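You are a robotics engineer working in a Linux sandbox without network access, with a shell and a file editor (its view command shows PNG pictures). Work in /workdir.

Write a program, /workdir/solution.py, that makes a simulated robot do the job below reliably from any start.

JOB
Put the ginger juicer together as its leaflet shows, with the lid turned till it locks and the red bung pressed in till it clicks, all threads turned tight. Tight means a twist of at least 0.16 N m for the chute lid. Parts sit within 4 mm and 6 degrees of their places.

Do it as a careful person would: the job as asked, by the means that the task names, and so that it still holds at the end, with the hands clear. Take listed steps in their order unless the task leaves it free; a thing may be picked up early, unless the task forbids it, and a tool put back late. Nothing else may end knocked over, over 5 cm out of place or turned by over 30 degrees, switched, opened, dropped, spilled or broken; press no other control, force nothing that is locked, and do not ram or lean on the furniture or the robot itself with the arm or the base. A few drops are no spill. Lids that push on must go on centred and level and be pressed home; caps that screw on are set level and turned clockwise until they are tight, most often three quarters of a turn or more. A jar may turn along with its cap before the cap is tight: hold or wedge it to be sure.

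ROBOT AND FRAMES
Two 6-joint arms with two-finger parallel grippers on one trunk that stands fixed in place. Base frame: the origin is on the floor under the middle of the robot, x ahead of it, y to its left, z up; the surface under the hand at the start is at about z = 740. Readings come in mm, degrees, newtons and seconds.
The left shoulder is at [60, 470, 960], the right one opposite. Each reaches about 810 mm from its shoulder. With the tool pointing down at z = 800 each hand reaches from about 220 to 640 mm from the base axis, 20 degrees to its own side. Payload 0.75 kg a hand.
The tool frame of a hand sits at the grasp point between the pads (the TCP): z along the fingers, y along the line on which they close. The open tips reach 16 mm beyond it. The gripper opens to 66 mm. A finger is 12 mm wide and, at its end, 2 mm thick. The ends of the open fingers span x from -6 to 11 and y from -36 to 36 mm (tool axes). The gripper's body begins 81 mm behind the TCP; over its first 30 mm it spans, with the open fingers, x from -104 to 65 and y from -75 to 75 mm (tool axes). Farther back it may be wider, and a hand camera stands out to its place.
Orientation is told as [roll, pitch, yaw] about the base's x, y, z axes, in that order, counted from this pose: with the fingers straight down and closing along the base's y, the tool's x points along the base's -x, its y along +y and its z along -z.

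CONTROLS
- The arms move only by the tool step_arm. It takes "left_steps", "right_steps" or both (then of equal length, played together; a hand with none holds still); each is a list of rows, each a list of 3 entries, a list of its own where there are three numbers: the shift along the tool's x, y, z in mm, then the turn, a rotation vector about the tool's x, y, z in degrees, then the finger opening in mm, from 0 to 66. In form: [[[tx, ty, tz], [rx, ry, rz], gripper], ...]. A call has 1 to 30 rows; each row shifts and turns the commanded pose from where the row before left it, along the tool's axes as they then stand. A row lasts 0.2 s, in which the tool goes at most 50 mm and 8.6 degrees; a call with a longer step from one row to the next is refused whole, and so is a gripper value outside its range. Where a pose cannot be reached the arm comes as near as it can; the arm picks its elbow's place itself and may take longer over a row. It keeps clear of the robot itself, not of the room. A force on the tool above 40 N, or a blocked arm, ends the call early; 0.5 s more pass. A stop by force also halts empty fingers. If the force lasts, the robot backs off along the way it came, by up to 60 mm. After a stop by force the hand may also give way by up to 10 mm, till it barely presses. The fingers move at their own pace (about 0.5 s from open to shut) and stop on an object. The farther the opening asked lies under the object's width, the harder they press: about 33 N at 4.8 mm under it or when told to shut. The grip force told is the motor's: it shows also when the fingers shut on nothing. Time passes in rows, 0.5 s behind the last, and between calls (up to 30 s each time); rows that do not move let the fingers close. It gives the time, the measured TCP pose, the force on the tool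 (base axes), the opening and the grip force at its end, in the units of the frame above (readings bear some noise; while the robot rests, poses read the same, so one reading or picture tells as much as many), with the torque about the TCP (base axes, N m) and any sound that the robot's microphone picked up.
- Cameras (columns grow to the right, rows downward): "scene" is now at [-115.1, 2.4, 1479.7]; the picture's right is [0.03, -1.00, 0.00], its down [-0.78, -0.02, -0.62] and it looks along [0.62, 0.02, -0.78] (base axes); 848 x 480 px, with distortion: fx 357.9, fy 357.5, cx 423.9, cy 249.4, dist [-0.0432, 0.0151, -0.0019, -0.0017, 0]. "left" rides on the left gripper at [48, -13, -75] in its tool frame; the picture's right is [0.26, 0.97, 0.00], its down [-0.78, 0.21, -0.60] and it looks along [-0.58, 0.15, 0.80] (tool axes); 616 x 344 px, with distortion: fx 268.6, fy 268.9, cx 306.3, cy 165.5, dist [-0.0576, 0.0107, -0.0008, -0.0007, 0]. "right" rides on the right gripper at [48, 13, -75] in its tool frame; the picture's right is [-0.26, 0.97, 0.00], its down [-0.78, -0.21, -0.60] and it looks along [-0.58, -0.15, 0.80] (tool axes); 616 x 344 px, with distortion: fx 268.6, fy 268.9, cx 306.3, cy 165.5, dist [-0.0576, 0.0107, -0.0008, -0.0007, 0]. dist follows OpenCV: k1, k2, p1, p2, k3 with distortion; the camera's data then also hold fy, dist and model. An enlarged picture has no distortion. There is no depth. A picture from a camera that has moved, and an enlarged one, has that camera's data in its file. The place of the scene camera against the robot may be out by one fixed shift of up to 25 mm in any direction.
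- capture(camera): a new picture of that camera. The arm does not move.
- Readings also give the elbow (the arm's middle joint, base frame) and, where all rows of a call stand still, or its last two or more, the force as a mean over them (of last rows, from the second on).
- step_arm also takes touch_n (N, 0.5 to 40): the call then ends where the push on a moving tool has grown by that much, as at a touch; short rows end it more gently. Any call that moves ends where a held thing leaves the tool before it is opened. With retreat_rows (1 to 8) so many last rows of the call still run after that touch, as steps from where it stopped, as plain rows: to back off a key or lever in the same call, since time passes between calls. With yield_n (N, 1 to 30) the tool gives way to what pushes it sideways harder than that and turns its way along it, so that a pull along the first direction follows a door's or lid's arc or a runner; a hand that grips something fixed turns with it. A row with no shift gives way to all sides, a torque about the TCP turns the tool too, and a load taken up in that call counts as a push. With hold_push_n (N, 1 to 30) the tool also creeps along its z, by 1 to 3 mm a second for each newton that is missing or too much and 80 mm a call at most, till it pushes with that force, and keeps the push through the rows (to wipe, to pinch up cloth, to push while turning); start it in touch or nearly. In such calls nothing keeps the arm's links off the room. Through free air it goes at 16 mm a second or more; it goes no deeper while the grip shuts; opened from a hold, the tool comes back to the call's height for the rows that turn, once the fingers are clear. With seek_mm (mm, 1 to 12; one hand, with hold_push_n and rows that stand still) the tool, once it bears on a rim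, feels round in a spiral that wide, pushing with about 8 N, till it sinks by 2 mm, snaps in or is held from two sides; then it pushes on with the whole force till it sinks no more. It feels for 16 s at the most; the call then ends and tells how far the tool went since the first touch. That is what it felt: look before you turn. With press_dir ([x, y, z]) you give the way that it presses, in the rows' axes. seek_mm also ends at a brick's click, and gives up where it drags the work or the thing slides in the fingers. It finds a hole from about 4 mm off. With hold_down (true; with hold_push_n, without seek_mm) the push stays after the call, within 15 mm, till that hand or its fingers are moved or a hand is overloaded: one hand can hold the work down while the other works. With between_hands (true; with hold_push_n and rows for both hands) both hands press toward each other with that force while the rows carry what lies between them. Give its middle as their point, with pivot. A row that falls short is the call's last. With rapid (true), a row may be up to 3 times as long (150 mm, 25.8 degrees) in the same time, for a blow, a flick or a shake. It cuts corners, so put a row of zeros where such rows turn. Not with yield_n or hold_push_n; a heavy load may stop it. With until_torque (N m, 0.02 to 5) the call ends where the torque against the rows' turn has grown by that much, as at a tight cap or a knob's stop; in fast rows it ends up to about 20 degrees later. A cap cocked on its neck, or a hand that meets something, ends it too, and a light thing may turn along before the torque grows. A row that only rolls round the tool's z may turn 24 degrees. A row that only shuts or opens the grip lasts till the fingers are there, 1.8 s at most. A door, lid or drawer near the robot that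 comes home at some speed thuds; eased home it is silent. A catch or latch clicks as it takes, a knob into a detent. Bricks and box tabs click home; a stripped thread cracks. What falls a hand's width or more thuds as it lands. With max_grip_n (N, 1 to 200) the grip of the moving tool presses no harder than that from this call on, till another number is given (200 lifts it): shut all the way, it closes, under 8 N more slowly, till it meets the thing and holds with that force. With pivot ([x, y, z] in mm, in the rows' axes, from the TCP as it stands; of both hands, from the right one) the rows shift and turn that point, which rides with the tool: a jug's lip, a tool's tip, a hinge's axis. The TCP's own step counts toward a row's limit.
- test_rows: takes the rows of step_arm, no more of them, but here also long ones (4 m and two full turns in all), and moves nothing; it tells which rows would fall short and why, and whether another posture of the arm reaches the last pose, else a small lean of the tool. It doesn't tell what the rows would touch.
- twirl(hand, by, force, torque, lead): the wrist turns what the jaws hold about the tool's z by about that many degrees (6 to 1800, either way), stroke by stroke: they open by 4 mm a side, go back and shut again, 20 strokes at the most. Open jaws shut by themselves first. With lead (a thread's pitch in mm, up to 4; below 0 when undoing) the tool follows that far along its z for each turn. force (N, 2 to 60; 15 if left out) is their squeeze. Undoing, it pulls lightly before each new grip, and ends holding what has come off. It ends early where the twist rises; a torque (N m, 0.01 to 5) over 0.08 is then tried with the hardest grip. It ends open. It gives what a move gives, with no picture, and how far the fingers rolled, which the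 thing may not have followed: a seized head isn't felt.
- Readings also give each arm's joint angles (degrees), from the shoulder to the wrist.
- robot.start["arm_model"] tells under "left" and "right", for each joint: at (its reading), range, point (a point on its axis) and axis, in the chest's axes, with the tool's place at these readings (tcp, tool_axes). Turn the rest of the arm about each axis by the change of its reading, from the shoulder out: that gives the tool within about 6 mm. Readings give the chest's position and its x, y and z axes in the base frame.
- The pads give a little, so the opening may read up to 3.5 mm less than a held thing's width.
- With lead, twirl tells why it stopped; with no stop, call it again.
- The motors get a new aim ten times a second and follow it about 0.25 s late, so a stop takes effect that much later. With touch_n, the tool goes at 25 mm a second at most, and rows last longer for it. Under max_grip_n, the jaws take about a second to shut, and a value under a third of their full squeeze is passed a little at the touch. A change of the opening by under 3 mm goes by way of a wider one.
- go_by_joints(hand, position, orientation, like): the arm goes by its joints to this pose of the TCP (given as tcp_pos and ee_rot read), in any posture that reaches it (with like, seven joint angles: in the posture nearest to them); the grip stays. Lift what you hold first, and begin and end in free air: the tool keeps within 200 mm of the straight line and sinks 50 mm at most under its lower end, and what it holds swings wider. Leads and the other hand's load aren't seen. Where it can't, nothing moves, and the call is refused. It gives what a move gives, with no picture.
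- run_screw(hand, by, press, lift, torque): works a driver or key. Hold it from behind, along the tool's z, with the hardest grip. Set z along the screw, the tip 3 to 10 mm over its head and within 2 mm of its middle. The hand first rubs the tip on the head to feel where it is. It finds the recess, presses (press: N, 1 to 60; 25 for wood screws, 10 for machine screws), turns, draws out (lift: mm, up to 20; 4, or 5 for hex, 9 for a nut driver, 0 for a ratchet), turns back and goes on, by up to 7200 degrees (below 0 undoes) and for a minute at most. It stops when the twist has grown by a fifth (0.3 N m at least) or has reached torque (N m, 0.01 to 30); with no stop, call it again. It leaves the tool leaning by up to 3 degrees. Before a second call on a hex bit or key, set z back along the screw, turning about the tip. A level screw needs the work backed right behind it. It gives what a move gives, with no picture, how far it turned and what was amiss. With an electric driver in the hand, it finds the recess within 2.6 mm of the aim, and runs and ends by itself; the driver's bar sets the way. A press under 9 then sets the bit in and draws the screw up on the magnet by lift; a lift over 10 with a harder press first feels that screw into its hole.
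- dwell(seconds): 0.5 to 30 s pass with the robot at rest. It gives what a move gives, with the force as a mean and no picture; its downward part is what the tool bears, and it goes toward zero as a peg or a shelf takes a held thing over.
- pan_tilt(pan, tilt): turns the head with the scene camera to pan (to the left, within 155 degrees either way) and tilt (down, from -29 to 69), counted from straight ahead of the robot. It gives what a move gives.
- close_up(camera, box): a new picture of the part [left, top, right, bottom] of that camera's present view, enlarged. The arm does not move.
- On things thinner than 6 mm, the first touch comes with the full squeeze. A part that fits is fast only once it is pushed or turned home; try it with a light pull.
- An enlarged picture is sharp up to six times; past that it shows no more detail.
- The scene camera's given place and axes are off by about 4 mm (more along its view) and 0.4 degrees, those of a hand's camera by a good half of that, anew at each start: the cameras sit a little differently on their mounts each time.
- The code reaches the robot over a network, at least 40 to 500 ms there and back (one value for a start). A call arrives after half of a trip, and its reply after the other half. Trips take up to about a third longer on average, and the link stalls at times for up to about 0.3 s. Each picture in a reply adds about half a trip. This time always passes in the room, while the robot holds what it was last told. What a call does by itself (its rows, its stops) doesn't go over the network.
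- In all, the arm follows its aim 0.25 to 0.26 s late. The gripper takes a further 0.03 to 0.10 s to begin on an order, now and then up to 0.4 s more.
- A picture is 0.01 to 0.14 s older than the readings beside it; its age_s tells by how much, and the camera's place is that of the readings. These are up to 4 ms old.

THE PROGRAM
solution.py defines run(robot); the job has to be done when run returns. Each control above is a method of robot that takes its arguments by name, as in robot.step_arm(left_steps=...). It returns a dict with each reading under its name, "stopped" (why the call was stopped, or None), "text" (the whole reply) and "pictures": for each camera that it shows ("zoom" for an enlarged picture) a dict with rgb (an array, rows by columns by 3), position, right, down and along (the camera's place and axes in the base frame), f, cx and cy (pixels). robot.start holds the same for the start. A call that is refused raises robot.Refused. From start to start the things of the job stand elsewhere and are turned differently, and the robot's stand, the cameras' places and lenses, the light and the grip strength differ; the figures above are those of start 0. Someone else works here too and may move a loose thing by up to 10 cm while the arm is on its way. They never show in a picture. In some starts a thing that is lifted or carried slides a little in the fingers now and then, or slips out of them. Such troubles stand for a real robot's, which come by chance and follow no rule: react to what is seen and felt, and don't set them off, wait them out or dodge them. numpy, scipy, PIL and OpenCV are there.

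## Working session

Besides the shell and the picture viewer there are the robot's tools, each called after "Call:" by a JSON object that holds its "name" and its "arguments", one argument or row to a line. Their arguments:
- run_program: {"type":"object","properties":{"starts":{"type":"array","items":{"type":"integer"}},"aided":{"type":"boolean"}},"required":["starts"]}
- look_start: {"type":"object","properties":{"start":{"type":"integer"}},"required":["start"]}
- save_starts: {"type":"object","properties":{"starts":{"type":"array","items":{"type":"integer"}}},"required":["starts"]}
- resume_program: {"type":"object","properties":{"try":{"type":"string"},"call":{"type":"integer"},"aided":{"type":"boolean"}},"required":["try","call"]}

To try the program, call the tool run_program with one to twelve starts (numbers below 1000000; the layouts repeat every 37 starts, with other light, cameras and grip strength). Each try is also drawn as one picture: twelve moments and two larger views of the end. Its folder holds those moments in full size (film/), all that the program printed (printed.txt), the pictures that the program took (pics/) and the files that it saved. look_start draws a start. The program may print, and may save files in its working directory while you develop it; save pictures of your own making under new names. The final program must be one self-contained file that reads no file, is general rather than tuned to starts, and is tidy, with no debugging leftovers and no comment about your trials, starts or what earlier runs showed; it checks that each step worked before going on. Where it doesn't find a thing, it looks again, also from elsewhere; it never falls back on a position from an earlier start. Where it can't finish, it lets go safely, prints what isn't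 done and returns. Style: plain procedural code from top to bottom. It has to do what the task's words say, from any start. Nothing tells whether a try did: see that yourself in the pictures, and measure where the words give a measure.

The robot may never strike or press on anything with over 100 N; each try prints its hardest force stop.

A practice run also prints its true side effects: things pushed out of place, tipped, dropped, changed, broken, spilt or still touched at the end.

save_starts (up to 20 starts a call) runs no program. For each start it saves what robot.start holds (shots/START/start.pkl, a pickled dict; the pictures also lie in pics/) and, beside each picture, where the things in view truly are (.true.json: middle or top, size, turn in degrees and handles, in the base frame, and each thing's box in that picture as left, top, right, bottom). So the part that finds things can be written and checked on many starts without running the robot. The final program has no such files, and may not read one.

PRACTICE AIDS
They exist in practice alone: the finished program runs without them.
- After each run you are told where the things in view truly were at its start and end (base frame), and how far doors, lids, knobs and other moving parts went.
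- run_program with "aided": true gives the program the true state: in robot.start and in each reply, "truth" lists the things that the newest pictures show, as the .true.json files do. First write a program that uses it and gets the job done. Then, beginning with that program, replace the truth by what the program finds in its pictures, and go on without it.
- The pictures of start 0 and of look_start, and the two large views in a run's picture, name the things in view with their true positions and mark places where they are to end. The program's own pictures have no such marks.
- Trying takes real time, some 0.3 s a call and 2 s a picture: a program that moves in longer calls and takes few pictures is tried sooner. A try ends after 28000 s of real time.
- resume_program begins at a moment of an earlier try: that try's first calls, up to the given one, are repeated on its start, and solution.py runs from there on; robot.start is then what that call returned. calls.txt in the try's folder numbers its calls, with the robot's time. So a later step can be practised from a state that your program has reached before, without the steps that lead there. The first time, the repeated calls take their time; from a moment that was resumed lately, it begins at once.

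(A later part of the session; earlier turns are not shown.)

```bash
cd /workdir; cat src/30_fitting.py src/40_arm.py
```

```text
# ---------------------------------------------------------------- fitting models to pictures

PIXEL_CENTRE = 0.5
DIRECTIONS = 6


def view_of(picture):
    R = np.column_stack([picture['right'], picture['down'], picture['along']]).astype(float)
    u, _, vt = np.linalg.svd(R)
    return dict(T=frame(picture['position'], u @ vt), image=np.asarray(picture['rgb'], np.float32)[..., :3],
                f=np.array([picture['f'], picture.get('fy', picture['f'])]), c=np.array([picture['cx'], picture['cy']]),
                dist=np.array(picture.get('dist', np.zeros(5)), float), screens=[])


def project(view, points):
    """Pixels and depths of points in the room."""
    p = (np.atleast_2d(points) - view['T'][:3, 3]) @ view['T'][:3, :3]
    x, y = np.clip(p[:, :2] / np.maximum(p[:, 2:], 1.0), -2, 2).T
    if view['dist'].any():
        k1, k2, p1, p2, k3 = view['dist']
        r2 = x * x + y * y
        grow = 1 + r2 * (k1 + r2 * (k2 + r2 * k3))
        x, y = x * grow + 2 * p1 * x * y + p2 * (r2 + 2 * x * x), y * grow + p1 * (r2 + 2 * y * y) + 2 * p2 * x * y
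    return np.column_stack([x, y]) * view['f'] + (view['c'] - PIXEL_CENTRE), p[:, 2]


def in_picture(view, pixels, depth, margin=3):
    h, w = view['image'].shape[:2]
    return (depth > 25) & (pixels > margin).all(1) & (pixels[:, 0] < w - 1 - margin) & (pixels[:, 1] < h - 1 - margin)


def unhidden(view, points, bodies):
    free = np.ones(len(points), bool)
    for body in bodies:
        back = inverse(body['T'])
        free[free] = ~hides(body['shape'], apply(back, points[free]), apply(back, view['T'][:3, 3]))
    return free


def edges_in(view, body, others=(), most=5000):
    """The visible edge points of a body: places in the room, pixels, and normals in the picture."""
    T = body['T']
    rows = outline_of(body['shape'], apply(inverse(T), view['T'][:3, 3]))
    rows = rows[::1 + len(rows) // most]
    points = apply(T, rows[:, :3])
    pixels, depth = project(view, points)
    keep = in_picture(view, pixels, depth)
    lifted = apply(T, rows[keep, :3] + 0.25 * rows[keep, 6:9])
    keep[keep] = unhidden(view, lifted, [body] + [b for b in others if b is not body] + view['screens'])
    points, pixels = points[keep], pixels[keep]
    along = unit(project(view, points + 0.1 * rows[keep, 3:6] @ T[:3, :3].T)[0] - pixels)
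    return points, pixels, np.c_[-along[:, 1], along[:, 0]]


def edge_profiles(view, pixels, normals, span):
    """How strongly the picture changes across each edge point, from -span to span pixels along its normal."""
    steps = np.arange(-span - 1, span + 2, dtype=np.float32)
    line = pixels[:, None] + steps[None, :, None] * normals[:, None]
    side = np.c_[normals[:, 1], -normals[:, 0]][:, None]
    colour = sum(cv2.remap(view['image'], (line + k * side).astype(np.float32), None, cv2.INTER_LINEAR,
                           borderMode=cv2.BORDER_REPLICATE) for k in (-2, -1, 0, 1, 2)) / 5
    level = (colour[:, 2:] + colour[:, :-2]).mean(2) / 2
    return np.linalg.norm(colour[:, 2:] - colour[:, :-2], axis=2) / np.sqrt(0.4 + level / 200)


def edge_peaks(profiles, span, count=6):
    """The best few edges on each profile: offsets in pixels and strengths from 0 to 1."""
    left, mid, right = profiles[:, :-2], profiles[:, 1:-1], profiles[:, 2:]
    power = np.maximum(mid - 4.0, 0)
    strength = np.where((mid > left) & (mid >= right), power / (power + 14.0), 0)
    offset = np.arange(-span + 1, span) + 0.5 * (left - right) / np.minimum(left - 2 * mid + right, -1e-6)
    best = np.argsort(-strength, axis=1)[:, :count]
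    strength = np.take_along_axis(strength, best, 1)
    return np.where(strength > 0, np.take_along_axis(offset, best, 1), 1e3), strength


def freedom(members, pivot, mm, degrees, axes=None):
    """Bodies and views that may be off together, by about so many mm along and degrees about three axes."""
    axes = np.eye(3) if axes is None else axes
    root = np.zeros((6, 6))
    root[:3, :3], root[3:, 3:] = axes * np.broadcast_to(mm, 3), axes * np.broadcast_to(degrees, 3)
    return dict(members=list(members), pivot=np.array(pivot, float), root=root)


def gather(views, bodies, others, freedoms, spread, widest):
    """Edge evidence for all bodies in all views, and how each edge point moves with the unknowns."""
    found = []
    for view in views:
        for body in bodies:
            signs = [any(m is body for m in f['members']) - any(m is view for m in f['members']) for f in freedoms]
            if not any(signs):
                continue
            points, pixels, normals = edges_in(view, body, list(bodies) + list(others))
            if len(points) < 4:
                continue
            pull = np.column_stack([((project(view, points + 0.1 * e)[0] - pixels) * normals).sum(1) * 10 for e in np.eye(3)])
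            J = np.hstack([s * np.c_[pull, np.radians(np.cross(points - f['pivot'], pull))] @ f['root']
                           for s, f in zip(signs, freedoms)])
            span = int(np.clip(2.5 * np.linalg.norm(J @ spread, axis=1).max() + 4, 5, widest))
            offset, strength = edge_peaks(edge_profiles(view, pixels, normals, span), span)
            found.append((J, offset, strength))
    return [np.concatenate(column) for column in zip(*found)] if found else None


def climb(J, offset, strength, start, steps, widths, trust):
    """Slide many guesses onto the edges at once; gives them, their scores and the information of the first."""
    J32, offset, strength = J.astype(np.float32), offset.astype(np.float32), strength.astype(np.float32)
    for width in widths:
        width = np.float32(width) * np.ones((len(J), 1), np.float32) if np.isscalar(width) else width[:, None].astype(np.float32)
        miss = offset - (steps.astype(np.float32) @ J32.T)[:, :, None]
        weight = strength * np.exp(np.maximum(-0.5 * (miss / width) ** 2, -30))
        total = weight.sum(2)
        share = trust / (total + 0.15) / width[:, 0] ** 2
        information = (J32.T * (share * total)[:, None]) @ J32 + np.eye(J.shape[1])
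        force = (share * (weight * miss).sum(2)) @ J - (start + steps)
        steps = steps + np.linalg.solve(information, force[:, :, None])[:, :, 0]
    score = trust * np.log(total / 0.15 + 1).sum(1) - 0.5 * ((start + steps) ** 2).sum(1)
    return steps, score, information


def fit(views, bodies, freedoms, others=(), guesses=24, rounds=3):
    """Move the members of the freedoms till the bodies' edges lie on the pictures' edges.

    Gives, for each body, the share of its visible edge points that found an edge and their number;
    each freedom is left with its shift and with the uncertainty that remains.
    """
    size = 6 * len(freedoms)
    members = {id(m): (m, m['T'].copy()) for f in freedoms for m in f['members']}
    state, spread = np.zeros(size), np.eye(size)
    random = np.random.default_rng(0)
    for k in range(rounds):
        evidence = gather(views, bodies, others, freedoms, spread, 45)
        if evidence is None:
            break
        J, offset, strength = evidence
        thin = slice(None, None, 1 + len(J) // 450 if k < rounds - 1 else 1)
        J, offset, strength = J[thin], offset[thin], strength[thin]
        sway = np.linalg.norm(J @ spread, axis=1)
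        count = guesses if k == 0 else guesses // 3 if k < rounds - 1 else 1
        steps = random.normal(size=(max(count, 1), size)) @ spread.T
        steps[0] = 0
        widths = [np.maximum(sway * s, 1.0) for s in (0.5, 0.5, 0.35, 0.25, 0.18, 0.12, 0.08)] + [1.0, 1.0, 0.8, 0.8]
        steps, score, information = climb(J, offset, strength, state, steps, widths, min(0.6, 120 / len(J)))
        state = state + steps[score.argmax()]
        remaining = np.linalg.inv(information[score.argmax()])
        spread = np.linalg.cholesky(9 * remaining / (k + 1) + np.eye(size) * 0.04 / (k + 1) ** 3)
        for m, T in members.values():
            m['T'] = T
        for i, f in reversed(list(enumerate(freedoms))):
            own = slice(6 * i, 6 * i + 6)
            f['shift'], f['doubt'] = f['root'] @ state[own], f['root'] @ remaining[own, own] @ f['root'].T
            for m in f['members']:
                m['T'] = twist(f['shift'], f['pivot']) @ m['T']
    for f in freedoms:
        f.setdefault('shift', np.zeros(6))
        f.setdefault('doubt', f['root'] @ f['root'].T)
    return support(views, bodies, others)


def direction_of(normals):
    return np.round(np.arctan2(normals[:, 1], normals[:, 0]) / np.pi * DIRECTIONS).astype(int) % DIRECTIONS


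def balanced(kinds):
    """Weights that add up to one and give a rare kind more say than its numbers would."""
    weights = np.bincount(kinds)[kinds] ** -0.6
    return weights / max(weights.sum(), 1e-9)


def support(views, bodies, others=()):
    """For each body: the share of its visible edge points that lie on an edge of the picture, and their number."""
    shares = []
    for body in bodies:
        met, kinds = [np.zeros(0, bool)], [np.zeros(0, int)]
        for v, view in enumerate(views):
            _, pixels, normals = edges_in(view, body, list(bodies) + list(others))
            if len(pixels):
                offset, strength = edge_peaks(edge_profiles(view, pixels, normals, 5), 5)
                met.append(((np.abs(offset) < 1.1) & (strength > 0.15)).any(1))
                kinds.append(direction_of(normals) + DIRECTIONS * v)
        met = np.concatenate(met)
        shares.append((float(met @ balanced(np.concatenate(kinds))), len(met)))
    return shares

# ---------------------------------------------------------------- the arms

HANDS = ('left', 'right')
TOOL_DOWN = np.diag([-1.0, 1.0, -1.0])
SHOULDER = {'left': np.array([60.0, 470.0, 960.0]), 'right': np.array([60.0, -470.0, 960.0])}
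UPPER_ARM, FOREARM, HAND_LENGTH, CRANK = 305.9, 300.0, 199.8, 11.31
JOINT_LOW = np.array([-150.0, -95.0, 24.0, -165.0, 14.0, -169.0])
JOINT_HIGH = np.array([150.0, 67.0, 165.0, 165.0, 122.0, 169.0])


def about_y(degrees):
    c, s = np.cos(np.radians(degrees)), np.sin(np.radians(degrees))
    return np.array([[c, 0, s], [0, 1, 0], [-s, 0, c]])


def about_z(degrees):
    c, s = np.cos(np.radians(degrees)), np.sin(np.radians(degrees))
    return np.array([[c, -s, 0], [s, c, 0], [0, 0, 1]])


def links(hand, q):
    """Frames of the upper arm, the forearm, the wrist and the tool; z runs along each."""
    upper = frame(SHOULDER[hand], about_z(q[0]) @ about_y(q[1] + CRANK))
    fore = frame(upper[:3, 3] + UPPER_ARM * upper[:3, 2], about_z(q[0]) @ about_y(q[1] + q[2]) @ about_z(q[3]))
    wrist = frame(fore[:3, 3] + FOREARM * fore[:3, 2], fore[:3, :3] @ about_y(q[4]))
    return upper, fore, wrist, frame(wrist[:3, 3] + HAND_LENGTH * wrist[:3, 2], wrist[:3, :3] @ about_z(q[5]))


def tool_at(hand, q):
    return links(hand, q)[3]


def joints_for(hand, T, slack=0.0):
    """Joint angles that put the tool at T, well inside their ranges and away from a straight wrist; or None."""
    x, y, z = T[:3, 3] - HAND_LENGTH * T[:3, 2] - SHOULDER[hand]
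    bend = (x * x + y * y + z * z - UPPER_ARM ** 2 - FOREARM ** 2) / (2 * UPPER_ARM * FOREARM)
    if abs(bend) >= 1:
        return None
    bend = np.arccos(bend)
    lean = np.arctan2(np.hypot(x, y), z) - np.arctan2(FOREARM * np.sin(bend), UPPER_ARM + FOREARM * np.cos(bend))
    azimuth = np.degrees(np.arctan2(y, x))
    W = (about_z(azimuth) @ about_y(np.degrees(lean + bend))).T @ T[:3, :3]
    q = np.r_[azimuth, np.degrees(lean) - CRANK, np.degrees(bend) + CRANK,
              np.degrees([np.arctan2(W[1, 2], W[0, 2]), np.arccos(np.clip(W[2, 2], -1, 1)), np.arctan2(W[2, 1], -W[2, 0])])]
    return q if (q > JOINT_LOW - slack).all() and (q < JOINT_HIGH + slack).all() else None


def jacobian(hand, q):
    """How the tool shifts (mm) and turns (degrees) for a degree of each joint."""
    upper, fore, wrist, tool = links(hand, q)
    axes = np.array([UP, upper[:3, 1], upper[:3, 1], fore[:3, 2], wrist[:3, 1], tool[:3, 2]])
    centres = np.array([upper[:3, 3], upper[:3, 3], fore[:3, 3], wrist[:3, 3], wrist[:3, 3], tool[:3, 3]])
    return np.vstack([np.radians(np.cross(axes, tool[:3, 3] - centres)).T, axes.T])


def read_pose(reply, hand):
    R = Rotation.from_euler('xyz', reply[hand + '_ee_rot'], degrees=True).as_matrix()
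    return frame(reply[hand + '_tcp_pos'], R @ TOOL_DOWN)
```

```bash
cd /workdir; cat src/50_motion.py src/55_routes.py src/60_looking.py
```

```text
# ---------------------------------------------------------------- where a hand truly is

SAG = np.array([0.0, 0.15, 0.15, 0.4, 0.4, 0.0])
STICTION = np.array([0.11, 0.05, 0.08, 0.17, 0.19, 0.17])
LOAD_STICTION = np.array([0.0, 0.1, 0.1, 0.0, 0.0, 0.0])
ROOM_PIVOT = np.array([450.0, 0.0, 800.0])
OFFSET, FLEX, TOOL, ROOM, LOCAL = slice(0, 6), slice(6, 12), slice(12, 18), slice(18, 24), slice(24, 30)
ERROR_PRIOR = np.r_[0.8, 0.8, 1.0, 1.5, 1.5, 1.5, 0, 0.08, 0.08, 0.5, 0.5, 0, 3, 3, 3, 1.2, 1.2, 1.2,
                    11, 11, 3, 0.4, 0.4, 0.6, 0.9, 0.9, 0.9, 0.3, 0.3, 0.3]


def weight_torques(hand, q):
    """What the arm's own weight puts on each joint (N m)."""
    upper, fore, wrist, tool = links(hand, q)
    at_wrist = 7.8 * (tool[:3, 3] - 10 * tool[:3, 0] - 110 * tool[:3, 2] - wrist[:3, 3])
    at_elbow = at_wrist + (7.8 * FOREARM + 7.4 * 170) * fore[:3, 2]
    at_shoulder = at_elbow + (15.2 * UPPER_ARM + 7.8 * 200) * upper[:3, 2]
    pairs = ((upper[:3, 1], at_shoulder), (upper[:3, 1], at_elbow), (fore[:3, 2], at_wrist), (wrist[:3, 1], at_wrist))
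    return np.array([0.0] + [axis[1] * moment[0] - axis[0] * moment[1] for axis, moment in pairs] + [0.0]) / 1000


def new_arm(reply, hand):
    q = joints_for(hand, read_pose(reply, hand), 200)
    return dict(hand=hand, q=q, aim=q - SAG * weight_torques(hand, q), trim=np.zeros(6), opening=WIDEST,
                width=reply[hand + '_width'], error=np.zeros(30), doubt=np.diag(ERROR_PRIOR ** 2), held=None, grasp=None)


def true_pose(arm, q=None):
    """Where the fingers are in the room when the joints read q."""
    q, e = arm['q'] if q is None else q, arm['error']
    T = tool_at(arm['hand'], q + e[OFFSET] + e[FLEX] * weight_torques(arm['hand'], q)) @ twist(e[TOOL], np.zeros(3))
    T = twist(e[ROOM], ROOM_PIVOT) @ T
    return twist(e[LOCAL], T[:3, 3]) @ T


def joints_to(arm, T, slack=0.0):
    """The joint readings at which the fingers truly are at T, or None."""
    e = arm['error']
    T = inverse(twist(e[ROOM], ROOM_PIVOT)) @ twist(-e[LOCAL], T[:3, 3]) @ T @ inverse(twist(e[TOOL], np.zeros(3)))
    q = joints_for(arm['hand'], T, 30)
    if q is None:
        return None
    q = q - e[OFFSET] - e[FLEX] * weight_torques(arm['hand'], q)
    return q if (q > JOINT_LOW - slack).all() and (q < JOINT_HIGH + slack).all() else None


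def error_effects(arm):
    """How the true pose shifts and turns with each entry of the arm's error."""
    J, T = jacobian(arm['hand'], arm['q']), tool_at(arm['hand'], arm['q'])
    room = np.eye(6)
    room[:3, 3:] = np.radians(np.cross(np.eye(3), T[:3, 3] - ROOM_PIVOT)).T
    return np.hstack([J, J * weight_torques(arm['hand'], arm['q']), np.kron(np.eye(2), T[:3, :3]), room, np.eye(6)])


def learn_error(arm, shift, remaining):
    """Take in that a picture put the hand off by this shift, with this uncertainty left."""
    H = error_effects(arm)
    before = H @ arm['doubt'] @ H.T
    gain = arm['doubt'] @ H.T @ np.linalg.inv(before)
    arm['error'] = arm['error'] + gain @ shift
    arm['doubt'] = arm['doubt'] - gain @ (before - remaining) @ gain.T


def take_readings(arm, T):
    """Note a new reading of the tool. The local part of the error fades as the arm moves on."""
    q = joints_for(arm['hand'], T, 200)
    if q is None:
        return
    kept = np.ones(30)
    kept[LOCAL] = 0.985 * np.exp(-np.linalg.norm(q - arm['q']) / 40)
    arm['q'], arm['error'], arm['trim'] = q, arm['error'] * kept, arm['trim'] * kept[LOCAL]
    arm['doubt'] = arm['doubt'] * np.outer(kept, kept) + np.diag((1 - kept ** 2) * ERROR_PRIOR ** 2)


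# ---------------------------------------------------------------- moving an arm

class Trouble(Exception):
    """A step did not go as planned."""


def note_reply(job, arm, reply, aim):
    job['sounds'] += [line for line in reply['text'].splitlines() if line.startswith('heard')]
    if 'out of reach' in reply['text']:
        reply['stopped'] = reply['stopped'] or 'out of reach'
    take_readings(arm, read_pose(reply, arm['hand']))
    arm['width'] = reply[arm['hand'] + '_width']
    arm['aim'] = aim_for(arm, arm['q'], 0) if reply['stopped'] else aim
    if arm['held']:
        job['things'][arm['held']]['T'] = true_pose(arm) @ inverse(arm['grasp'])


def aim_for(arm, q, way):
    """What to ask of the joints so that they come to rest at q, each arriving from the side given by way."""
    load = weight_torques(arm['hand'], q)
    return q - SAG * load + (STICTION + LOAD_STICTION * np.abs(load)) * way + arm['trim']


def send(job, arm, aims, **options):
    """Drive the joints' aim through these points, one row each."""
    hand = arm['hand']
    poses = [tool_at(hand, arm['aim'])]
    for goal in (tool_at(hand, q) for q in aims):
        start, step = poses[-1], inverse(poses[-1]) @ goal
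        count = 1 + int(max(np.linalg.norm(step[:3, 3]) / 48, np.linalg.norm(turn_of(step[:3, :3])) / 8.3))
        poses += [between(start, goal, (k + 1) / count) for k in range(count)]
    steps = [inverse(a) @ b for a, b in zip(poses, poses[1:])]
    rows = [[step[:3, 3].tolist(), turn_of(step[:3, :3]).tolist(), float(arm['opening'])] for step in steps]
    for first in range(0, len(rows), 30):
        reply = job['robot'].step_arm(**{hand + '_steps': rows[first:first + 30]}, **options)
        note_reply(job, arm, reply, aims[-1])
        if reply['stopped']:
            break
    return reply


def drive(job, arm, path, **options):
    """Move through these joint readings."""
    aims, behind, way = [], arm['q'], np.zeros(6)
    for q in path:
        ahead = np.abs(q - behind) > 0.1
        way, behind = np.where(ahead, np.sign(q - behind), way), np.where(ahead, q, behind)
        aims.append(aim_for(arm, q, way))
    return send(job, arm, aims, **options)


def nudge(job, arm, T, free=True):
    """A short and exact move to T. In free air, what it misses by is trimmed off the moves that follow."""
    q = joints_to(arm, T, 5)
    if q is None or np.abs(q - arm['q']).max() > 25:
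        raise Trouble('a pose is out of reach')
    way = np.sign(q - arm['q']) * np.clip(np.abs(q - arm['q']) / 0.12, 0, 1)
    aim = aim_for(arm, q, way)
    asked = tool_at(arm['hand'], aim)
    try:
        reply = job['robot'].go_by_joints(
            hand=arm['hand'], position=asked[:3, 3].tolist(), like=np.insert(aim, 2, 0).tolist(),
            orientation=Rotation.from_matrix(asked[:3, :3] @ TOOL_DOWN).as_euler('xyz', degrees=True).tolist())
        note_reply(job, arm, reply, aim)
    except job['robot'].Refused as e:  # dev
        say('REFUSED', e)  # dev
        reply = send(job, arm, [aim])  # dev
    except job['robot'].Refused:
        reply = send(job, arm, [aim])
    if free and not reply['stopped']:
        arm['trim'] = np.clip(arm['trim'] + 0.35 * (q - arm['q']), -0.8, 0.8)
    return reply


def glide(job, arm, T, pace=8.0, **options):
    """Move the fingers along a straight line to T, by about so many mm a row."""
    start = true_pose(arm)
    length = max(np.linalg.norm(T[:3, 3] - start[:3, 3]), 4 * np.linalg.norm(turn_of(T[:3, :3] @ start[:3, :3].T)))
    count = int(length / pace) + 1
    path = [joints_to(arm, between(start, T, (k + 1) / count), 5) for k in range(count)]
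    if any(q is None for q in path) or np.abs(np.diff([arm['q']] + path, axis=0)).max() > 25:
        raise Trouble('a straight move is out of reach')
    return drive(job, arm, path, **options)


def miss(arm, T, point):
    """By how much a point that rides with the tool misses where it would be with the tool at T."""
    return apply(true_pose(arm), point) - apply(T, point)


def settle(job, arm, T, point=PAD, within=0.9, weights=(1, 1, 0.5)):
    """Go to T and correct till the point is there, as far as the sticky joints let it."""
    if np.linalg.norm(miss(arm, T, point)) > 12:
        glide(job, arm, T)
    for attempt in range(8):
        if np.linalg.norm(miss(arm, T, point) * weights) < within * (1 + 0.1 * attempt):
            break
        nudge(job, arm, T)
        say('  nudge', miss(arm, T, point), arm['trim'])  # dev


def set_fingers(job, arm, opening, **options):
    arm['opening'] = float(np.clip(opening, 0, WIDEST))
    return send(job, arm, [arm['aim']], **options)


def raised(T, by, direction=UP):
    return frame(T[:3, 3] + by * direction, T[:3, :3])


# ---------------------------------------------------------------- keeping clear

def ground_under(job, points):
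    inside = np.abs(apply(inverse(job['things']['board']['T']), points)[..., :2]) < BOARD_HALF + 2
    return np.where(points[..., 0] < DECK_X, DECK_Z, np.where(inside.all(-1), BOARD_Z, TABLE_Z))


def finger_bodies(T, width, shapes):
    return [dict(shape=shapes[side], T=T @ frame([0, side * width / 2, 0])) for side in (-1, 1)]


def arm_bodies(arm):
    """The fingers, the palm, the forearm and the upper arm, where they are now."""
    T = true_pose(arm)
    upper, fore, _, _ = links(arm['hand'], arm['q'])
    off = T @ inverse(tool_at(arm['hand'], arm['q']))
    return finger_bodies(T, arm['width'], FINGER_SCREENS) + [
        dict(shape=PALM, T=T), dict(shape=LIMB, T=off @ fore), dict(shape=LIMB, T=off @ upper)]


def surface(bodies):
    return np.vstack([apply(body['T'], body['shape']['skin'][:, :3]) for body in bodies])


def others_than(job, name):
    return [thing for other, thing in job['things'].items() if other not in (name, 'board')]


def obstacles(job, without, more=()):
    """The surfaces of all things but one, ready for distance queries."""
    return cKDTree(surface(others_than(job, without) + list(more)))


def other_arm(job, arm):
    return job['arms'][HANDS[arm['hand'] == 'left']]


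def clearance(job, tree, points, far=45.0):
    points = points[points[:, 2] < tree.maxes[2] + far]
    if not len(points):
        return far
    nearest = tree.query(points, distance_upper_bound=far)[0].min()
    return float(min(far, nearest, (points[:, 2] - ground_under(job, points)).min()))


@functools.lru_cache(64)
def hand_points(width):
    """Surface points in the tool's frame: of the finger ends, and of the rest of the hand."""
    return (surface(finger_bodies(np.eye(4), width, FINGER_ENDS)),
            surface(finger_bodies(np.eye(4), width, FINGER_ROOTS) + [dict(shape=PALM, T=np.eye(4))]))


def forearm_points(hand, q):
    return apply(links(hand, q)[1], LIMB['skin'][:, :3])


def lifted_to(arm, q, height):
    """The same hand pose at a greater height, drawn back towards the shoulder as far as that needs."""
    T = true_pose(arm, q)
    if height <= T[2, 3]:
        return q
    back = unit((SHOULDER[arm['hand']] - T[:3, 3]) * [1, 1, 0])
    for retreat in np.arange(0, 160, 15):
        high = joints_to(arm, raised(raised(T, height - T[2, 3]), retreat, back), 4)
        if high is not None and np.abs(high - q).max() < 90:
            return high
    return q


def rows_through(hand, corners, pace=30.0):
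    """Joint readings, one for each row, along straight stretches in joint space; slower at the corners."""
    path = []
    for a, b in zip(corners, corners[1:]):
        if np.abs(b - a).max() < 0.01:
            continue
        poses = [tool_at(hand, a + (b - a) * s) for s in np.linspace(0, 1, 13)]
        longest = max(max(np.linalg.norm(B[:3, 3] - A[:3, 3]) / pace, np.linalg.norm(turn_of(B[:3, :3] @ A[:3, :3].T)) / 6.5)
                      for A, B in zip(poses, poses[1:]))
        weights = np.r_[0.4, np.ones(int(12 * longest)), 0.6, 0.3]
        path += [a + (b - a) * s for s in np.cumsum(weights) / weights.sum()]
    return path or [corners[-1]]


def route(job, arm, goal):
    """Corners of a way to the goal that keeps clear, and by how much it falls short of the clearance wanted."""
    tree = obstacles(job, arm['held'], arm_bodies(other_arm(job, arm)))
    points = np.vstack(hand_points(max(arm['opening'], arm['width'])))
    if arm['held']:
        points = np.vstack([points, apply(inverse(arm['grasp']), SHAPES[arm['held']]['skin'][::3, :3])])

    def room_at(q):
        return clearance(job, tree, np.vstack([apply(true_pose(arm, q), points), forearm_points(arm['hand'], q)]))

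    ends = [(true_pose(arm, q)[:3, 3], max(room_at(q), 1.0)) for q in (arm['q'], goal)]
    ways = []
    for height in (0, 850, 890, 930, 970, 1010, 1060, 1120, 1180):
        corners = [arm['q'], lifted_to(arm, arm['q'], height), lifted_to(arm, goal, height), goal]
        shortfall = 0.0
        for q in rows_through(arm['hand'], corners, 20.0):
            place = true_pose(arm, q)[:3, 3]
            wanted = min(32.0, *[0.7 * room + 0.2 * np.linalg.norm(place - end) for end, room in ends])
            shortfall = max(shortfall, 1 - room_at(q) / wanted)
            if ways and shortfall >= min(way[1] for way in ways):
                break
        ways.append((corners, shortfall))
        if shortfall <= 0:
            break
    return min(ways, key=lambda way: way[1])


def travel(job, arm, goal):
    """Go through free air to these joint readings."""
    if goal is None:
        raise Trouble('a pose is out of reach')
    corners, shortfall = route(job, arm, goal)
    if shortfall > 0.6:
        raise Trouble('there is no clear way')
    reply = drive(job, arm, rows_through(arm['hand'], corners))
    if reply['stopped']:
        raise Trouble('a move was stopped: %s' % reply['stopped'])


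def rest_for(arm):
    """Joints that keep the arm out of the head camera's view and out of the other arm's way."""
    rest = joints_for(arm['hand'], frame([215, np.sign(SHOULDER[arm['hand']][1]) * 520, 1120], TOOL_DOWN))
    rest[5] = np.clip(arm['q'][5], -150, 150)
    return rest


def park(job, arm):
    if np.abs(rest_for(arm) - arm['q']).max() > 4:
        travel(job, arm, rest_for(arm))


# ---------------------------------------------------------------- looking with a hand's camera

def calibrate_camera(arm, reply):
    """Find where the camera sits on the hand, from the outline of the fingers in its picture."""
    view = view_of(reply['pictures'][arm['hand']])
    view['T'] = arm['nominal'] = inverse(read_pose(reply, arm['hand'])) @ view['T']
    fit([view], finger_bodies(np.eye(4), arm['width'], FINGER_ENDS), [freedom([view], view['T'][:3, 3], 2.3, 0.2)], guesses=60)
    arm['camera'] = view['T']


def hand_view(job, arm):
    view = view_of(job['robot'].capture(camera=arm['hand'])['pictures'][arm['hand']])
    take_readings(arm, view['T'] @ inverse(arm['nominal']))
    T = true_pose(arm)
    view['T'], view['screens'] = T @ arm['camera'], finger_bodies(T, arm['width'], FINGER_SCREENS)
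    if arm['held']:
        job['things'][arm['held']]['T'] = T @ inverse(arm['grasp'])
    return view


def middle_of(thing):
    return apply(thing['T'], thing['shape']['middle'])


def play(job, name, mm):
    """The freedom of a thing that may be off by about so many mm, staying on what it rests on."""
    thing = job['things'][name]
    members = [job['things'][n] for n in ['base'] + job['mounted']] if name == 'base' else [thing]
    degrees = np.degrees(mm / thing['shape']['reach'])
    spin = degrees if name in ('base', 'bowl', 'auger') else 0.01
    if name in job['mounted'] or thing['T'][2, 2] > 0.9995:
        lean = 0.5 if name in job['mounted'] else 0.02
        return freedom(members, thing['T'][:3, 3], [mm, mm, lean], [lean, lean, spin], thing['T'][:3, :3])
    return freedom(members, middle_of(thing), mm, [degrees, degrees, spin], thing['T'][:3, :3])


def scene_view(job, centre, size):
    """An enlarged picture from the head's camera that spans about so many mm around a point."""
    wide = job['scene']
    pixel, depth = project(wide, centre)
    height, width = wide['image'].shape[:2]
    half = np.clip(size * wide['f'][0] / depth[0] / height, 1 / 6, 1) * np.array([width, height]) / 2
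    middle = np.clip(pixel[0], half, [width, height] - half)
    view = view_of(job['robot'].close_up(camera='scene', box=np.r_[middle - half, middle + half].tolist())['pictures']['zoom'])
    view['T'] = job['scene shift'] @ view['T']
    view['screens'] = [body for arm in job['arms'].values() for body in arm_bodies(arm)]
    return view


def in_view(view, thing):
    pixels, depth = project(view, middle_of(thing))
    margin = -view['f'][0] * thing['shape']['reach'] / max(depth[0], 30)
    return bool(in_picture(view, pixels, depth, margin)[0] and depth[0] < 1.6 * view['f'][0])


def fit_held(job, arm, view):
    """Find how the held part sits between the fingers; gives the freedom that it is left with."""
    thing, T = job['things'][arm['held']], true_pose(arm)
    start, tries = thing['T'], []
    for mm, degrees, guesses in (([1.5, 0.8, 1.5], [2, 3, 2], 40), ([5, 2, 5], [5, 14, 10], 150)):
        thing['T'] = start
        slip = freedom([thing], apply(T, PAD), mm, degrees, T[:3, :3])
        share = fit([view], [thing], [slip], guesses=guesses)[0][0]
        tries.append((share - 0.04 * len(tries), thing['T'], slip))
        if share > 0.9:
            break
    _, thing['T'], slip = max(tries, key=lambda t: t[0])
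    return dict(slip, root=np.linalg.cholesky(4 * slip['doubt'] + 0.1 * np.eye(6)))


def look(job, arm, from_head=None, **loose):
    """Take a picture with the hand's camera, and one of a point from the head if asked, and correct by them the
    hand's pose, its load and the loose things (name=mm).

    Gives, for each thing in view, the share of its edges that were seen and their number.
    """
    things, views = job['things'], [hand_view(job, arm)]
    if from_head is not None:
        views.append(scene_view(job, from_head, 190))
    slips = [fit_held(job, arm, views[0])] if arm['held'] else []
    names = [name for name, thing in things.items()
             if name in ('board', 'base', arm['held']) or any(in_view(view, thing) for view in views)]
    before = {name: thing['T'] for name, thing in things.items()}
    H = error_effects(arm)
    rig = dict(members=[views[0]] + views[0]['screens'] + [things[arm['held']] for _ in slips], pivot=true_pose(arm)[:3, 3],
               root=np.linalg.cholesky(H @ arm['doubt'] @ H.T))
    freedoms = [rig] + slips + [play(job, name, mm) for name, mm in loose.items() if name in names]
    guesses = int(np.clip(25 * np.abs(rig['root'][:3]).max() + 15 * max(loose.values(), default=0), 30, 250))
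    seen = dict(zip(names, fit(views, [things[name] for name in names], freedoms, guesses=guesses)))
    standing = np.array([seen[name] for name in names if name != arm['held']])
    seen['all'] = (standing[:, 0] @ standing[:, 1] / max(standing[:, 1].sum(), 1), int(standing[:, 1].sum()))
    if seen['all'][0] > 0.45 and seen['all'][1] > 30:
        learn_error(arm, rig['shift'], rig['doubt'])
    else:
        for name, T in before.items():
            things[name]['T'] = T
    if arm['held']:
        arm['grasp'] = inverse(things[arm['held']]['T']) @ true_pose(arm)
    report_look(job, arm, views, seen, rig)  # dev
    return seen
```

```bash
cd /workdir; cat src/65_survey.py
```

```text
# ---------------------------------------------------------------- surveying the table

WORK_AREA = np.array([[190.0, -590.0, TABLE_Z], [790.0, 590.0, TABLE_Z + 110]])
MOSAIC_F = 1050.0
YAWS = {'base': range(0, 360, 10), 'bowl': range(0, 360, 12), 'leaflet': range(-24, 25, 4), 'auger': range(0, 360, 90)}


def table_view(job):
    """One sharp view of the whole table, joined from enlarged pictures of the head's camera."""
    wide = job['scene']
    corners = np.stack(np.meshgrid(*WORK_AREA.T), -1).reshape(-1, 3)
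    size = np.array(wide['image'].shape[1::-1])
    pixels = np.clip(project(wide, corners)[0], 0, size)
    low, high, tile = pixels.min(0), pixels.max(0), size / 3.0
    columns, rows = (np.linspace(a, b - t, int(np.ceil((b - a - 14) / (t - 14)))) for a, b, t in zip(low, high, tile))
    flat = dict(wide, f=np.full(2, MOSAIC_F), c=np.zeros(2), dist=np.zeros(5))
    pixels = project(flat, corners)[0]
    flat['c'], size = -pixels.min(0), np.ptp(pixels, axis=0).astype(int)
    total = np.zeros((size[1], size[0], 4), np.float32)
    for left, top in [(left, top) for top in rows for left in columns]:
        reply = job['robot'].close_up(camera='scene', box=[left, top, left + tile[0], top + tile[1]])
        piece = view_of(reply['pictures']['zoom'])
        scale = flat['f'] / piece['f']
        placing = np.c_[np.diag(scale), flat['c'] - PIXEL_CENTRE - scale * (piece['c'] - PIXEL_CENTRE)]
        weight = np.outer(*[np.minimum(np.arange(n), np.arange(n)[::-1]).clip(0, 20) for n in piece['image'].shape[:2]])
        layers = np.dstack([piece['image'] * weight[..., None], weight]).astype(np.float32)
        total += cv2.warpAffine(layers, placing, tuple(size.tolist()))
    flat['image'] = total[..., :3] / np.maximum(total[..., 3:], 1e-3)
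    flat['screens'] = [body for arm in job['arms'].values() for body in arm_bodies(arm)]
    return flat


def pixels_at(view, layer, points):
    """What a layer of the view holds where these points show, and whether they do show."""
    pixels, depth = project(view, points.reshape(-1, 3))
    shown = in_picture(view, pixels, depth)
    column, row = np.where(shown[:, None], pixels + 0.5, 0).astype(int).T
    return layer[row, column].reshape(points.shape[:-1] + layer.shape[2:]), shown.reshape(points.shape[:-1])


def ground_grid(pitch):
    axes = [np.arange(low, high, pitch) for low, high in WORK_AREA.T[:2]]
    return np.stack(np.meshgrid(*axes, [BOARD_Z], indexing='ij'), -1)[:, :, 0]


def find_board(job, view):
    """Find the wooden board on the white table, and by its known size the height and lean of the head's camera."""
    grid, options = ground_grid(4.0), []
    middle = grid.mean((0, 1))
    inner, outer = (tuple(((BOARD_HALF + band) / 2).astype(int).tolist()) for band in (0, 24))
    for yaw in np.arange(-15, 15.1, 1.5):
        places = middle + (grid - middle) @ about_z(-yaw)
        colour = pixels_at(view, view['image'], places)[0] + 6
        warmth = np.log(colour[..., 0] / colour[..., 2])
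        wood = (np.abs(warmth - np.percentile(warmth, 20) - 0.44) < 0.22).astype(np.float32)
        merit = 2 * cv2.boxFilter(wood, -1, inner, normalize=False) - 1.5 * cv2.boxFilter(wood, -1, outer, normalize=False)
        options.append((merit.max(), frame(places.reshape(-1, 3)[merit.argmax()] - 12 * UP, about_z(yaw - 90))))
    board, before = dict(shape=SHAPES['board'], T=max(options, key=lambda option: option[0])[1]), view['T']
    for mm, degrees in ((12, 1.0), (2, 0.3)):
        share = fit([view], [board], [freedom([view], view['T'][:3, 3], [0.01, 0.01, mm], [0.4, 0.4, 0.01]),
                                      freedom([board], board['T'][:3, 3], [mm, mm, 0.01], [0.01, 0.01, degrees])], guesses=200)[0][0]
    if share < 0.4:
        raise Trouble('the board is not to be seen')
    job['things']['board'], job['scene shift'] = board, view['T'] @ inverse(before)
    job['scene']['T'] = view['T']


# Brightness, redness and yellowness of each material against the board's wood (logarithms), and how much they vary.
TONES = {'wood': ((-0.1, 0.04, 0.0), (0.3, 0.08, 0.09)), 'white': ((-0.02, -0.11, -0.24), (0.35, 0.07, 0.08)),
         'grey': ((-0.33, -0.09, -0.23), (0.22, 0.07, 0.08)), 'steel': ((-0.2, -0.07, -0.18), (0.4, 0.1, 0.12)),
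         'clear': ((-0.29, -0.13, -0.24), (0.18, 0.07, 0.07)), 'mesh': ((-0.4, 0.0, -0.08), (0.25, 0.11, 0.16)),
         'dark': ((-1.35, -0.04, -0.18), (0.6, 0.13, 0.17)), 'green': ((-0.38, -0.6, 0.38), (0.5, 0.22, 0.22)),
         'red': ((-0.8, 0.8, -0.06), (0.4, 0.25, 0.17)), 'orange': ((-0.38, 0.38, 0.52), (0.35, 0.16, 0.3)),
         'brown': ((-0.9, 0.28, 0.17), (0.3, 0.13, 0.19))}
TONES['fork'] = TONES['dark']


def read_materials(job, view):
    """Add to a view how much each pixel looks like each material, and how near it is to an edge of each direction."""
    smooth = cv2.GaussianBlur(view['image'], (0, 0), 0.8) + 6
    grid = ground_grid(12.0).reshape(-1, 3)
    colour, shown = pixels_at(view, smooth, grid[ground_under(job, grid) == BOARD_Z])
    if shown.sum() < 20:
        raise Trouble('the board is not to be seen')
    colour = colour[shown]
    warmth = np.log(colour[:, 0] / colour[:, 2])
    wood = np.median(colour[colour[:, 1] * warmth.clip(0, 0.5) >= np.median(colour[:, 1] * warmth.clip(0, 0.5))], axis=0)
    tone = np.log(smooth / wood) @ np.float32([[0, 1, 0], [1, -1, 1], [0, 0, -1]])
    layers = [np.exp(-0.5 * (((tone - np.float32(mean)) / np.float32(spread)) ** 2).sum(2)) for mean, spread in TONES.values()]
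    across, down = (cv2.Sobel(smooth, -1, *order, scale=0.25) for order in ((1, 0), (0, 1)))
    slopes = [np.linalg.norm(across * np.float32(np.cos(a)) + down * np.float32(np.sin(a)), axis=2)
              for a in np.arange(DIRECTIONS) * np.pi / DIRECTIONS]
    steepest = np.max(slopes, axis=0) + 1e-3
    power = np.maximum(steepest / np.sqrt(0.4 + smooth.mean(2) / 200) - 5, 0)
    for slope in slopes:
        edge = power / (power + 14) * np.clip((slope / steepest - 0.75) / 0.2, 0, 1)
        layers.append(cv2.GaussianBlur(cv2.dilate(edge, np.ones((3, 3))), (0, 0), 1.5))
    view['layers'] = np.dstack(layers)


def covered_by(view, bodies):
    """Which pixels these bodies cover."""
    mask = np.zeros(view['image'].shape[:2], np.uint8)
    for body in bodies:
        for solid in body['shape']['solids']:
            pixels, depth = project(view, apply(body['T'], solid['skin'][:, :3]))
            if depth.min() > 20:
                cv2.fillConvexPoly(mask, cv2.convexHull(pixels.round().astype(np.int32)), 1)
    return mask > 0


def visible_skin(view, body, others, count):
    """Some surface points of a body that face the camera, and the layers of their materials."""
    T, form = body['T'], body['shape']
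    chosen = np.random.default_rng(0).permutation(len(form['skin']))[:4 * count]
    skin = form['skin'][chosen]
    points = apply(T, skin[:, :3] + 0.3 * skin[:, 3:])
    keep = (unit(view['T'][:3, 3] - points) * (skin[:, 3:] @ T[:3, :3].T)).sum(1) > 0.3
    keep[keep] = in_picture(view, *project(view, points[keep]))
    opaque = dict(form, solids=[dict(solid, colour='grey') for solid in form['solids']])
    keep[keep] = unhidden(view, points[keep], [dict(body, shape=opaque)] + others)
    return points[keep], np.array([list(TONES).index(colour) for colour in form['colours'][chosen][keep]], int)


def scan(view, layers, form, R, places):
    """How well a shape, turned by R, matches the view's layers at each of these nearby places."""
    anchor = places.mean(0)
    body = dict(shape=form, T=frame(anchor, R))
    edges, _, normals = edges_in(dict(view, screens=[]), body, most=260)
    skin, materials = visible_skin(view, body, [], 100)
    if min(len(edges), len(skin)) < 10:
        return np.zeros(len(places))
    points, kinds = np.vstack([skin, edges]), np.r_[materials, len(TONES) + direction_of(normals)]
    pixels = project(view, points)[0]
    moves = np.stack([project(view, points + 5 * e)[0] - project(view, points - 5 * e)[0] for e in np.eye(3)]) / 10
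    column, row = (np.clip(pixels[:, k].astype(np.float32) + 0.5 + (places - anchor).astype(np.float32) @ moves[..., k].astype(np.float32),
                           0, layers.shape[1 - k] - 1).astype(np.int32) for k in (0, 1))
    values = layers.ravel()[(row * layers.shape[1] + column) * layers.shape[2] + kinds]
    return values @ np.r_[balanced(materials), balanced(kinds[len(skin):])] / 2


def lying_poses(job, name, places, step=15):
    """The ways in which a part can lie or stand on its head: its turn, and its origin at each of the places."""
    points, tilts = SHAPES[name]['skin'][:, :3], np.arange(0, 181, 2)
    level = np.c_[places[:, :2], ground_under(job, places)]
    depths = np.array([((points - points.mean(0)) @ turn([tilt, 0, 0])[2]).min() for tilt in tilts])
    for tilt in tilts[(depths == maximum_filter(depths, 15)) & (tilts > 30)]:
        for yaw in range(0, 360, step) if tilt < 170 or name == 'bowl' else (0,):
            R = about_z(yaw) @ turn([tilt, 0, 0])
            yield R, level - (R @ SHAPES[name]['middle']) * [1, 1, 0] - (points @ R[2]).min() * UP


def standing_poses(job, name, places):
    """The ways in which a thing can stand on the board or the table, or lean from the one to the other."""
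    points, board = SHAPES[name]['skin'][:, :3], job['things']['board']['T']
    foot = np.hypot(*points[points[:, 2] < 3, :2].T).max() * (name in PARTS)
    local = apply(inverse(board), places)[:, :2]
    beyond = local - np.clip(local, -BOARD_HALF + 6, BOARD_HALF - 6)
    gap, side = np.linalg.norm(beyond, axis=1) - 6, np.round(np.degrees(np.arctan2(*beyond.T[::-1])) / 45) % 8
    level = np.c_[places[:, :2], np.where(gap < 1, BOARD_Z, TABLE_Z) + HOLDER_DEPTH * (name == 'bung')]
    for yaw in YAWS.get(name, (0,)):
        yield about_z(yaw), level[(gap < 1) | (gap > foot - 3)]
        for tilt in np.degrees(np.arcsin(np.minimum(12 / foot / np.array([1.1, 1.7]), 0.5))) if foot > 10 else ():
            for k in range(8):
                R = turn(np.cross(UP, board[:3, :3] @ heading(45 * k)) * tilt) @ about_z(yaw)
                leaning = places[(side == k) & (gap > -6) & (gap < foot + 4)]
                yield R, leaning * [1, 1, 0] + (TABLE_Z + foot * np.sin(np.radians(tilt))) * UP


def likely_poses(job, view, name, others, fallen, count=5):
    """The few resting poses in which a thing matches the view best."""
    form, eye = SHAPES[name], view['T'][:3, 3]
    backdrop = [thing for thing in others if thing['shape'] is SHAPES['leaflet']]
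    covered = covered_by(view, [thing for thing in others if thing['shape'] is not SHAPES['leaflet']] + view['screens'])
    covered[[0, -1]] = covered[:, [0, -1]] = True
    layers = np.where(covered[..., None], np.float32(0.2), view['layers'])
    places = ground_grid(3.5 if form['reach'] < 80 else 7.0).reshape(-1, 3)
    middles = places + form['middle'][2] * UP * (not fallen) + form['middle'] * [1, 0, -0.6] * (name == 'leaflet')
    distance = np.linalg.norm(middles - eye, axis=1)
    keep = pixels_at(view, covered, middles)[1] & (places[:, 0] > DECK_X)
    keep[keep] = unhidden(view, middles[keep], backdrop)
    size = 2 * form['reach'] * view['f'][0] / np.median(distance[keep]) if keep.any() else 1
    colour = max(TONES, key=lambda colour: np.sum(form['colours'] == colour) * (0.01 if colour in ('white', 'mesh') else 1))
    area = cv2.boxFilter(view['layers'][..., list(TONES).index(colour)] * ~covered, -1, (int(size) + 1,) * 2)
    keep &= pixels_at(view, area, middles)[0] > 0.1 * np.mean(form['colours'] == colour)
    found = []
    for R, origins in (lying_poses if fallen else standing_poses)(job, name, places[keep]):
        cells = (origins[:, :2] // (0.17 * (eye[2] - BOARD_Z))) @ [1, 1000]
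        for cell in np.unique(cells):
            scores = scan(view, layers, form, R, origins[cells == cell])
            found.append((scores.max(), frame(origins[cells == cell][scores.argmax()], R)))
    probes = form['skin'][::len(form['skin']) // 20, :3] * (1 if name in ('base', 'bowl', 'leaflet') else UP)
    chosen = []
    for score, T in sorted(found, key=lambda entry: -entry[0]):
        if all(np.linalg.norm(apply(T, probes) - apply(other, probes), axis=1).max() > 0.35 * form['reach'] for other in chosen):
            chosen.append(T)
        if len(chosen) == count or score < 0.25:
            break
    return chosen


def likeness(view, thing, others):
    """From 0 to 1: how well the edges and colours in the view agree with a thing where it is thought to be."""
    share, count = support([view], [thing], others)[0]
    points, materials = visible_skin(view, thing, others + view['screens'], 500)
    met = pixels_at(view, view['layers'], points)[0][np.arange(len(points)), materials]
    numbers = np.bincount(materials, minlength=1)
    means = (np.bincount(materials, met, 1) + 1) / (numbers + 2)
    colour = np.exp(np.log(np.minimum(means / 0.5, 1)) @ numbers ** 0.25 / max((numbers ** 0.25).sum(), 1))
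    return share * colour ** 0.6 * min(count / 40, 1)


def bring_to_rest(job, thing, eye):
    """Slide a thing along the line of sight till it just touches the board or the table."""
    board = job['things']['board']
    points = apply(thing['T'], np.vstack([thing['shape']['edges'][:, :3], thing['shape']['skin'][:, :3]]))
    points, ray = points[points[:, 2] < points[:, 2].min() + 16], unit(middle_of(thing) - eye)
    slides = np.arange(-20, 20, 0.5)
    gaps = np.array([min(gap_to(board['shape'], apply(inverse(board['T']), points + s * ray)).min(),
                         points[:, 2].min() + s * ray[2] - TABLE_Z) for s in slides])
    thing['T'] = raised(thing['T'], slides[np.argmin(np.abs(gaps) + 0.25 * np.abs(slides))], ray)


def refine(job, view, name, T, others):
    """A thing fitted to the view from a rough pose."""
    thing, flat = dict(shape=SHAPES[name], T=T), T[2, 2] > 0.9999
    spin = {'base': 5, 'bowl': 6, 'leaflet': 3, 'auger': 40}.get(name, 0.01)
    if flat:
        mm = 2 + thing['shape']['reach'] / 60
        fit([view], [thing], [freedom([thing], T[:3, 3], [mm, mm, 0.01], [0.01, 0.01, spin])], others, 40)
        return thing
    for mm, degrees in ((3, 6), (1, 2)):
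        fit([view], [thing], [freedom([thing], middle_of(thing), mm, [degrees, degrees, spin], thing['T'][:3, :3])], others, 40)
        bring_to_rest(job, thing, view['T'][:3, 3])
    return thing


def merit_of(job, view, name, thing):
    """The likeness of a candidate; none if it would lie inside something else."""
    others, points = others_than(job, name), surface([thing])[::5]
    if any(np.mean(gap_to(other['shape'], apply(inverse(other['T']), points)) < -2) > 0.05 for other in others):
        return 0.0
    return likeness(view, thing, others)


def search(job, view, names, sure=0.68):
    """Search a view for things, first standing and then lying, and note those that are there."""
    things, candidates = job['things'], []
    read_materials(job, view)
    for fallen in (False, True):
        for name in [name for name in names if name not in things and (name in PARTS or not fallen)]:
            t0 = time.time()  # dev
            others = others_than(job, name)
            own = [refine(job, view, name, T, others) for T in likely_poses(job, view, name, others, fallen)]
            merits = [merit_of(job, view, name, thing) for thing in own]
            candidates += [(name, thing) for thing, merit in zip(own, merits) if merit > 0.3]
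            job.setdefault('cands', []).extend((name, m, t['T'], time.time() - t0) for t, m in zip(own, merits))  # dev
            if not fallen and max(merits, default=0) > (0.3 if name == 'leaflet' else sure):
                things[name] = own[np.argmax(merits)]
    while candidates:
        merits = [merit_of(job, view, name, thing) * (name not in things) for name, thing in candidates]
        name, thing = candidates[np.argmax(merits)]
        if max(merits) < 0.55:
            break
        things[name] = thing
```

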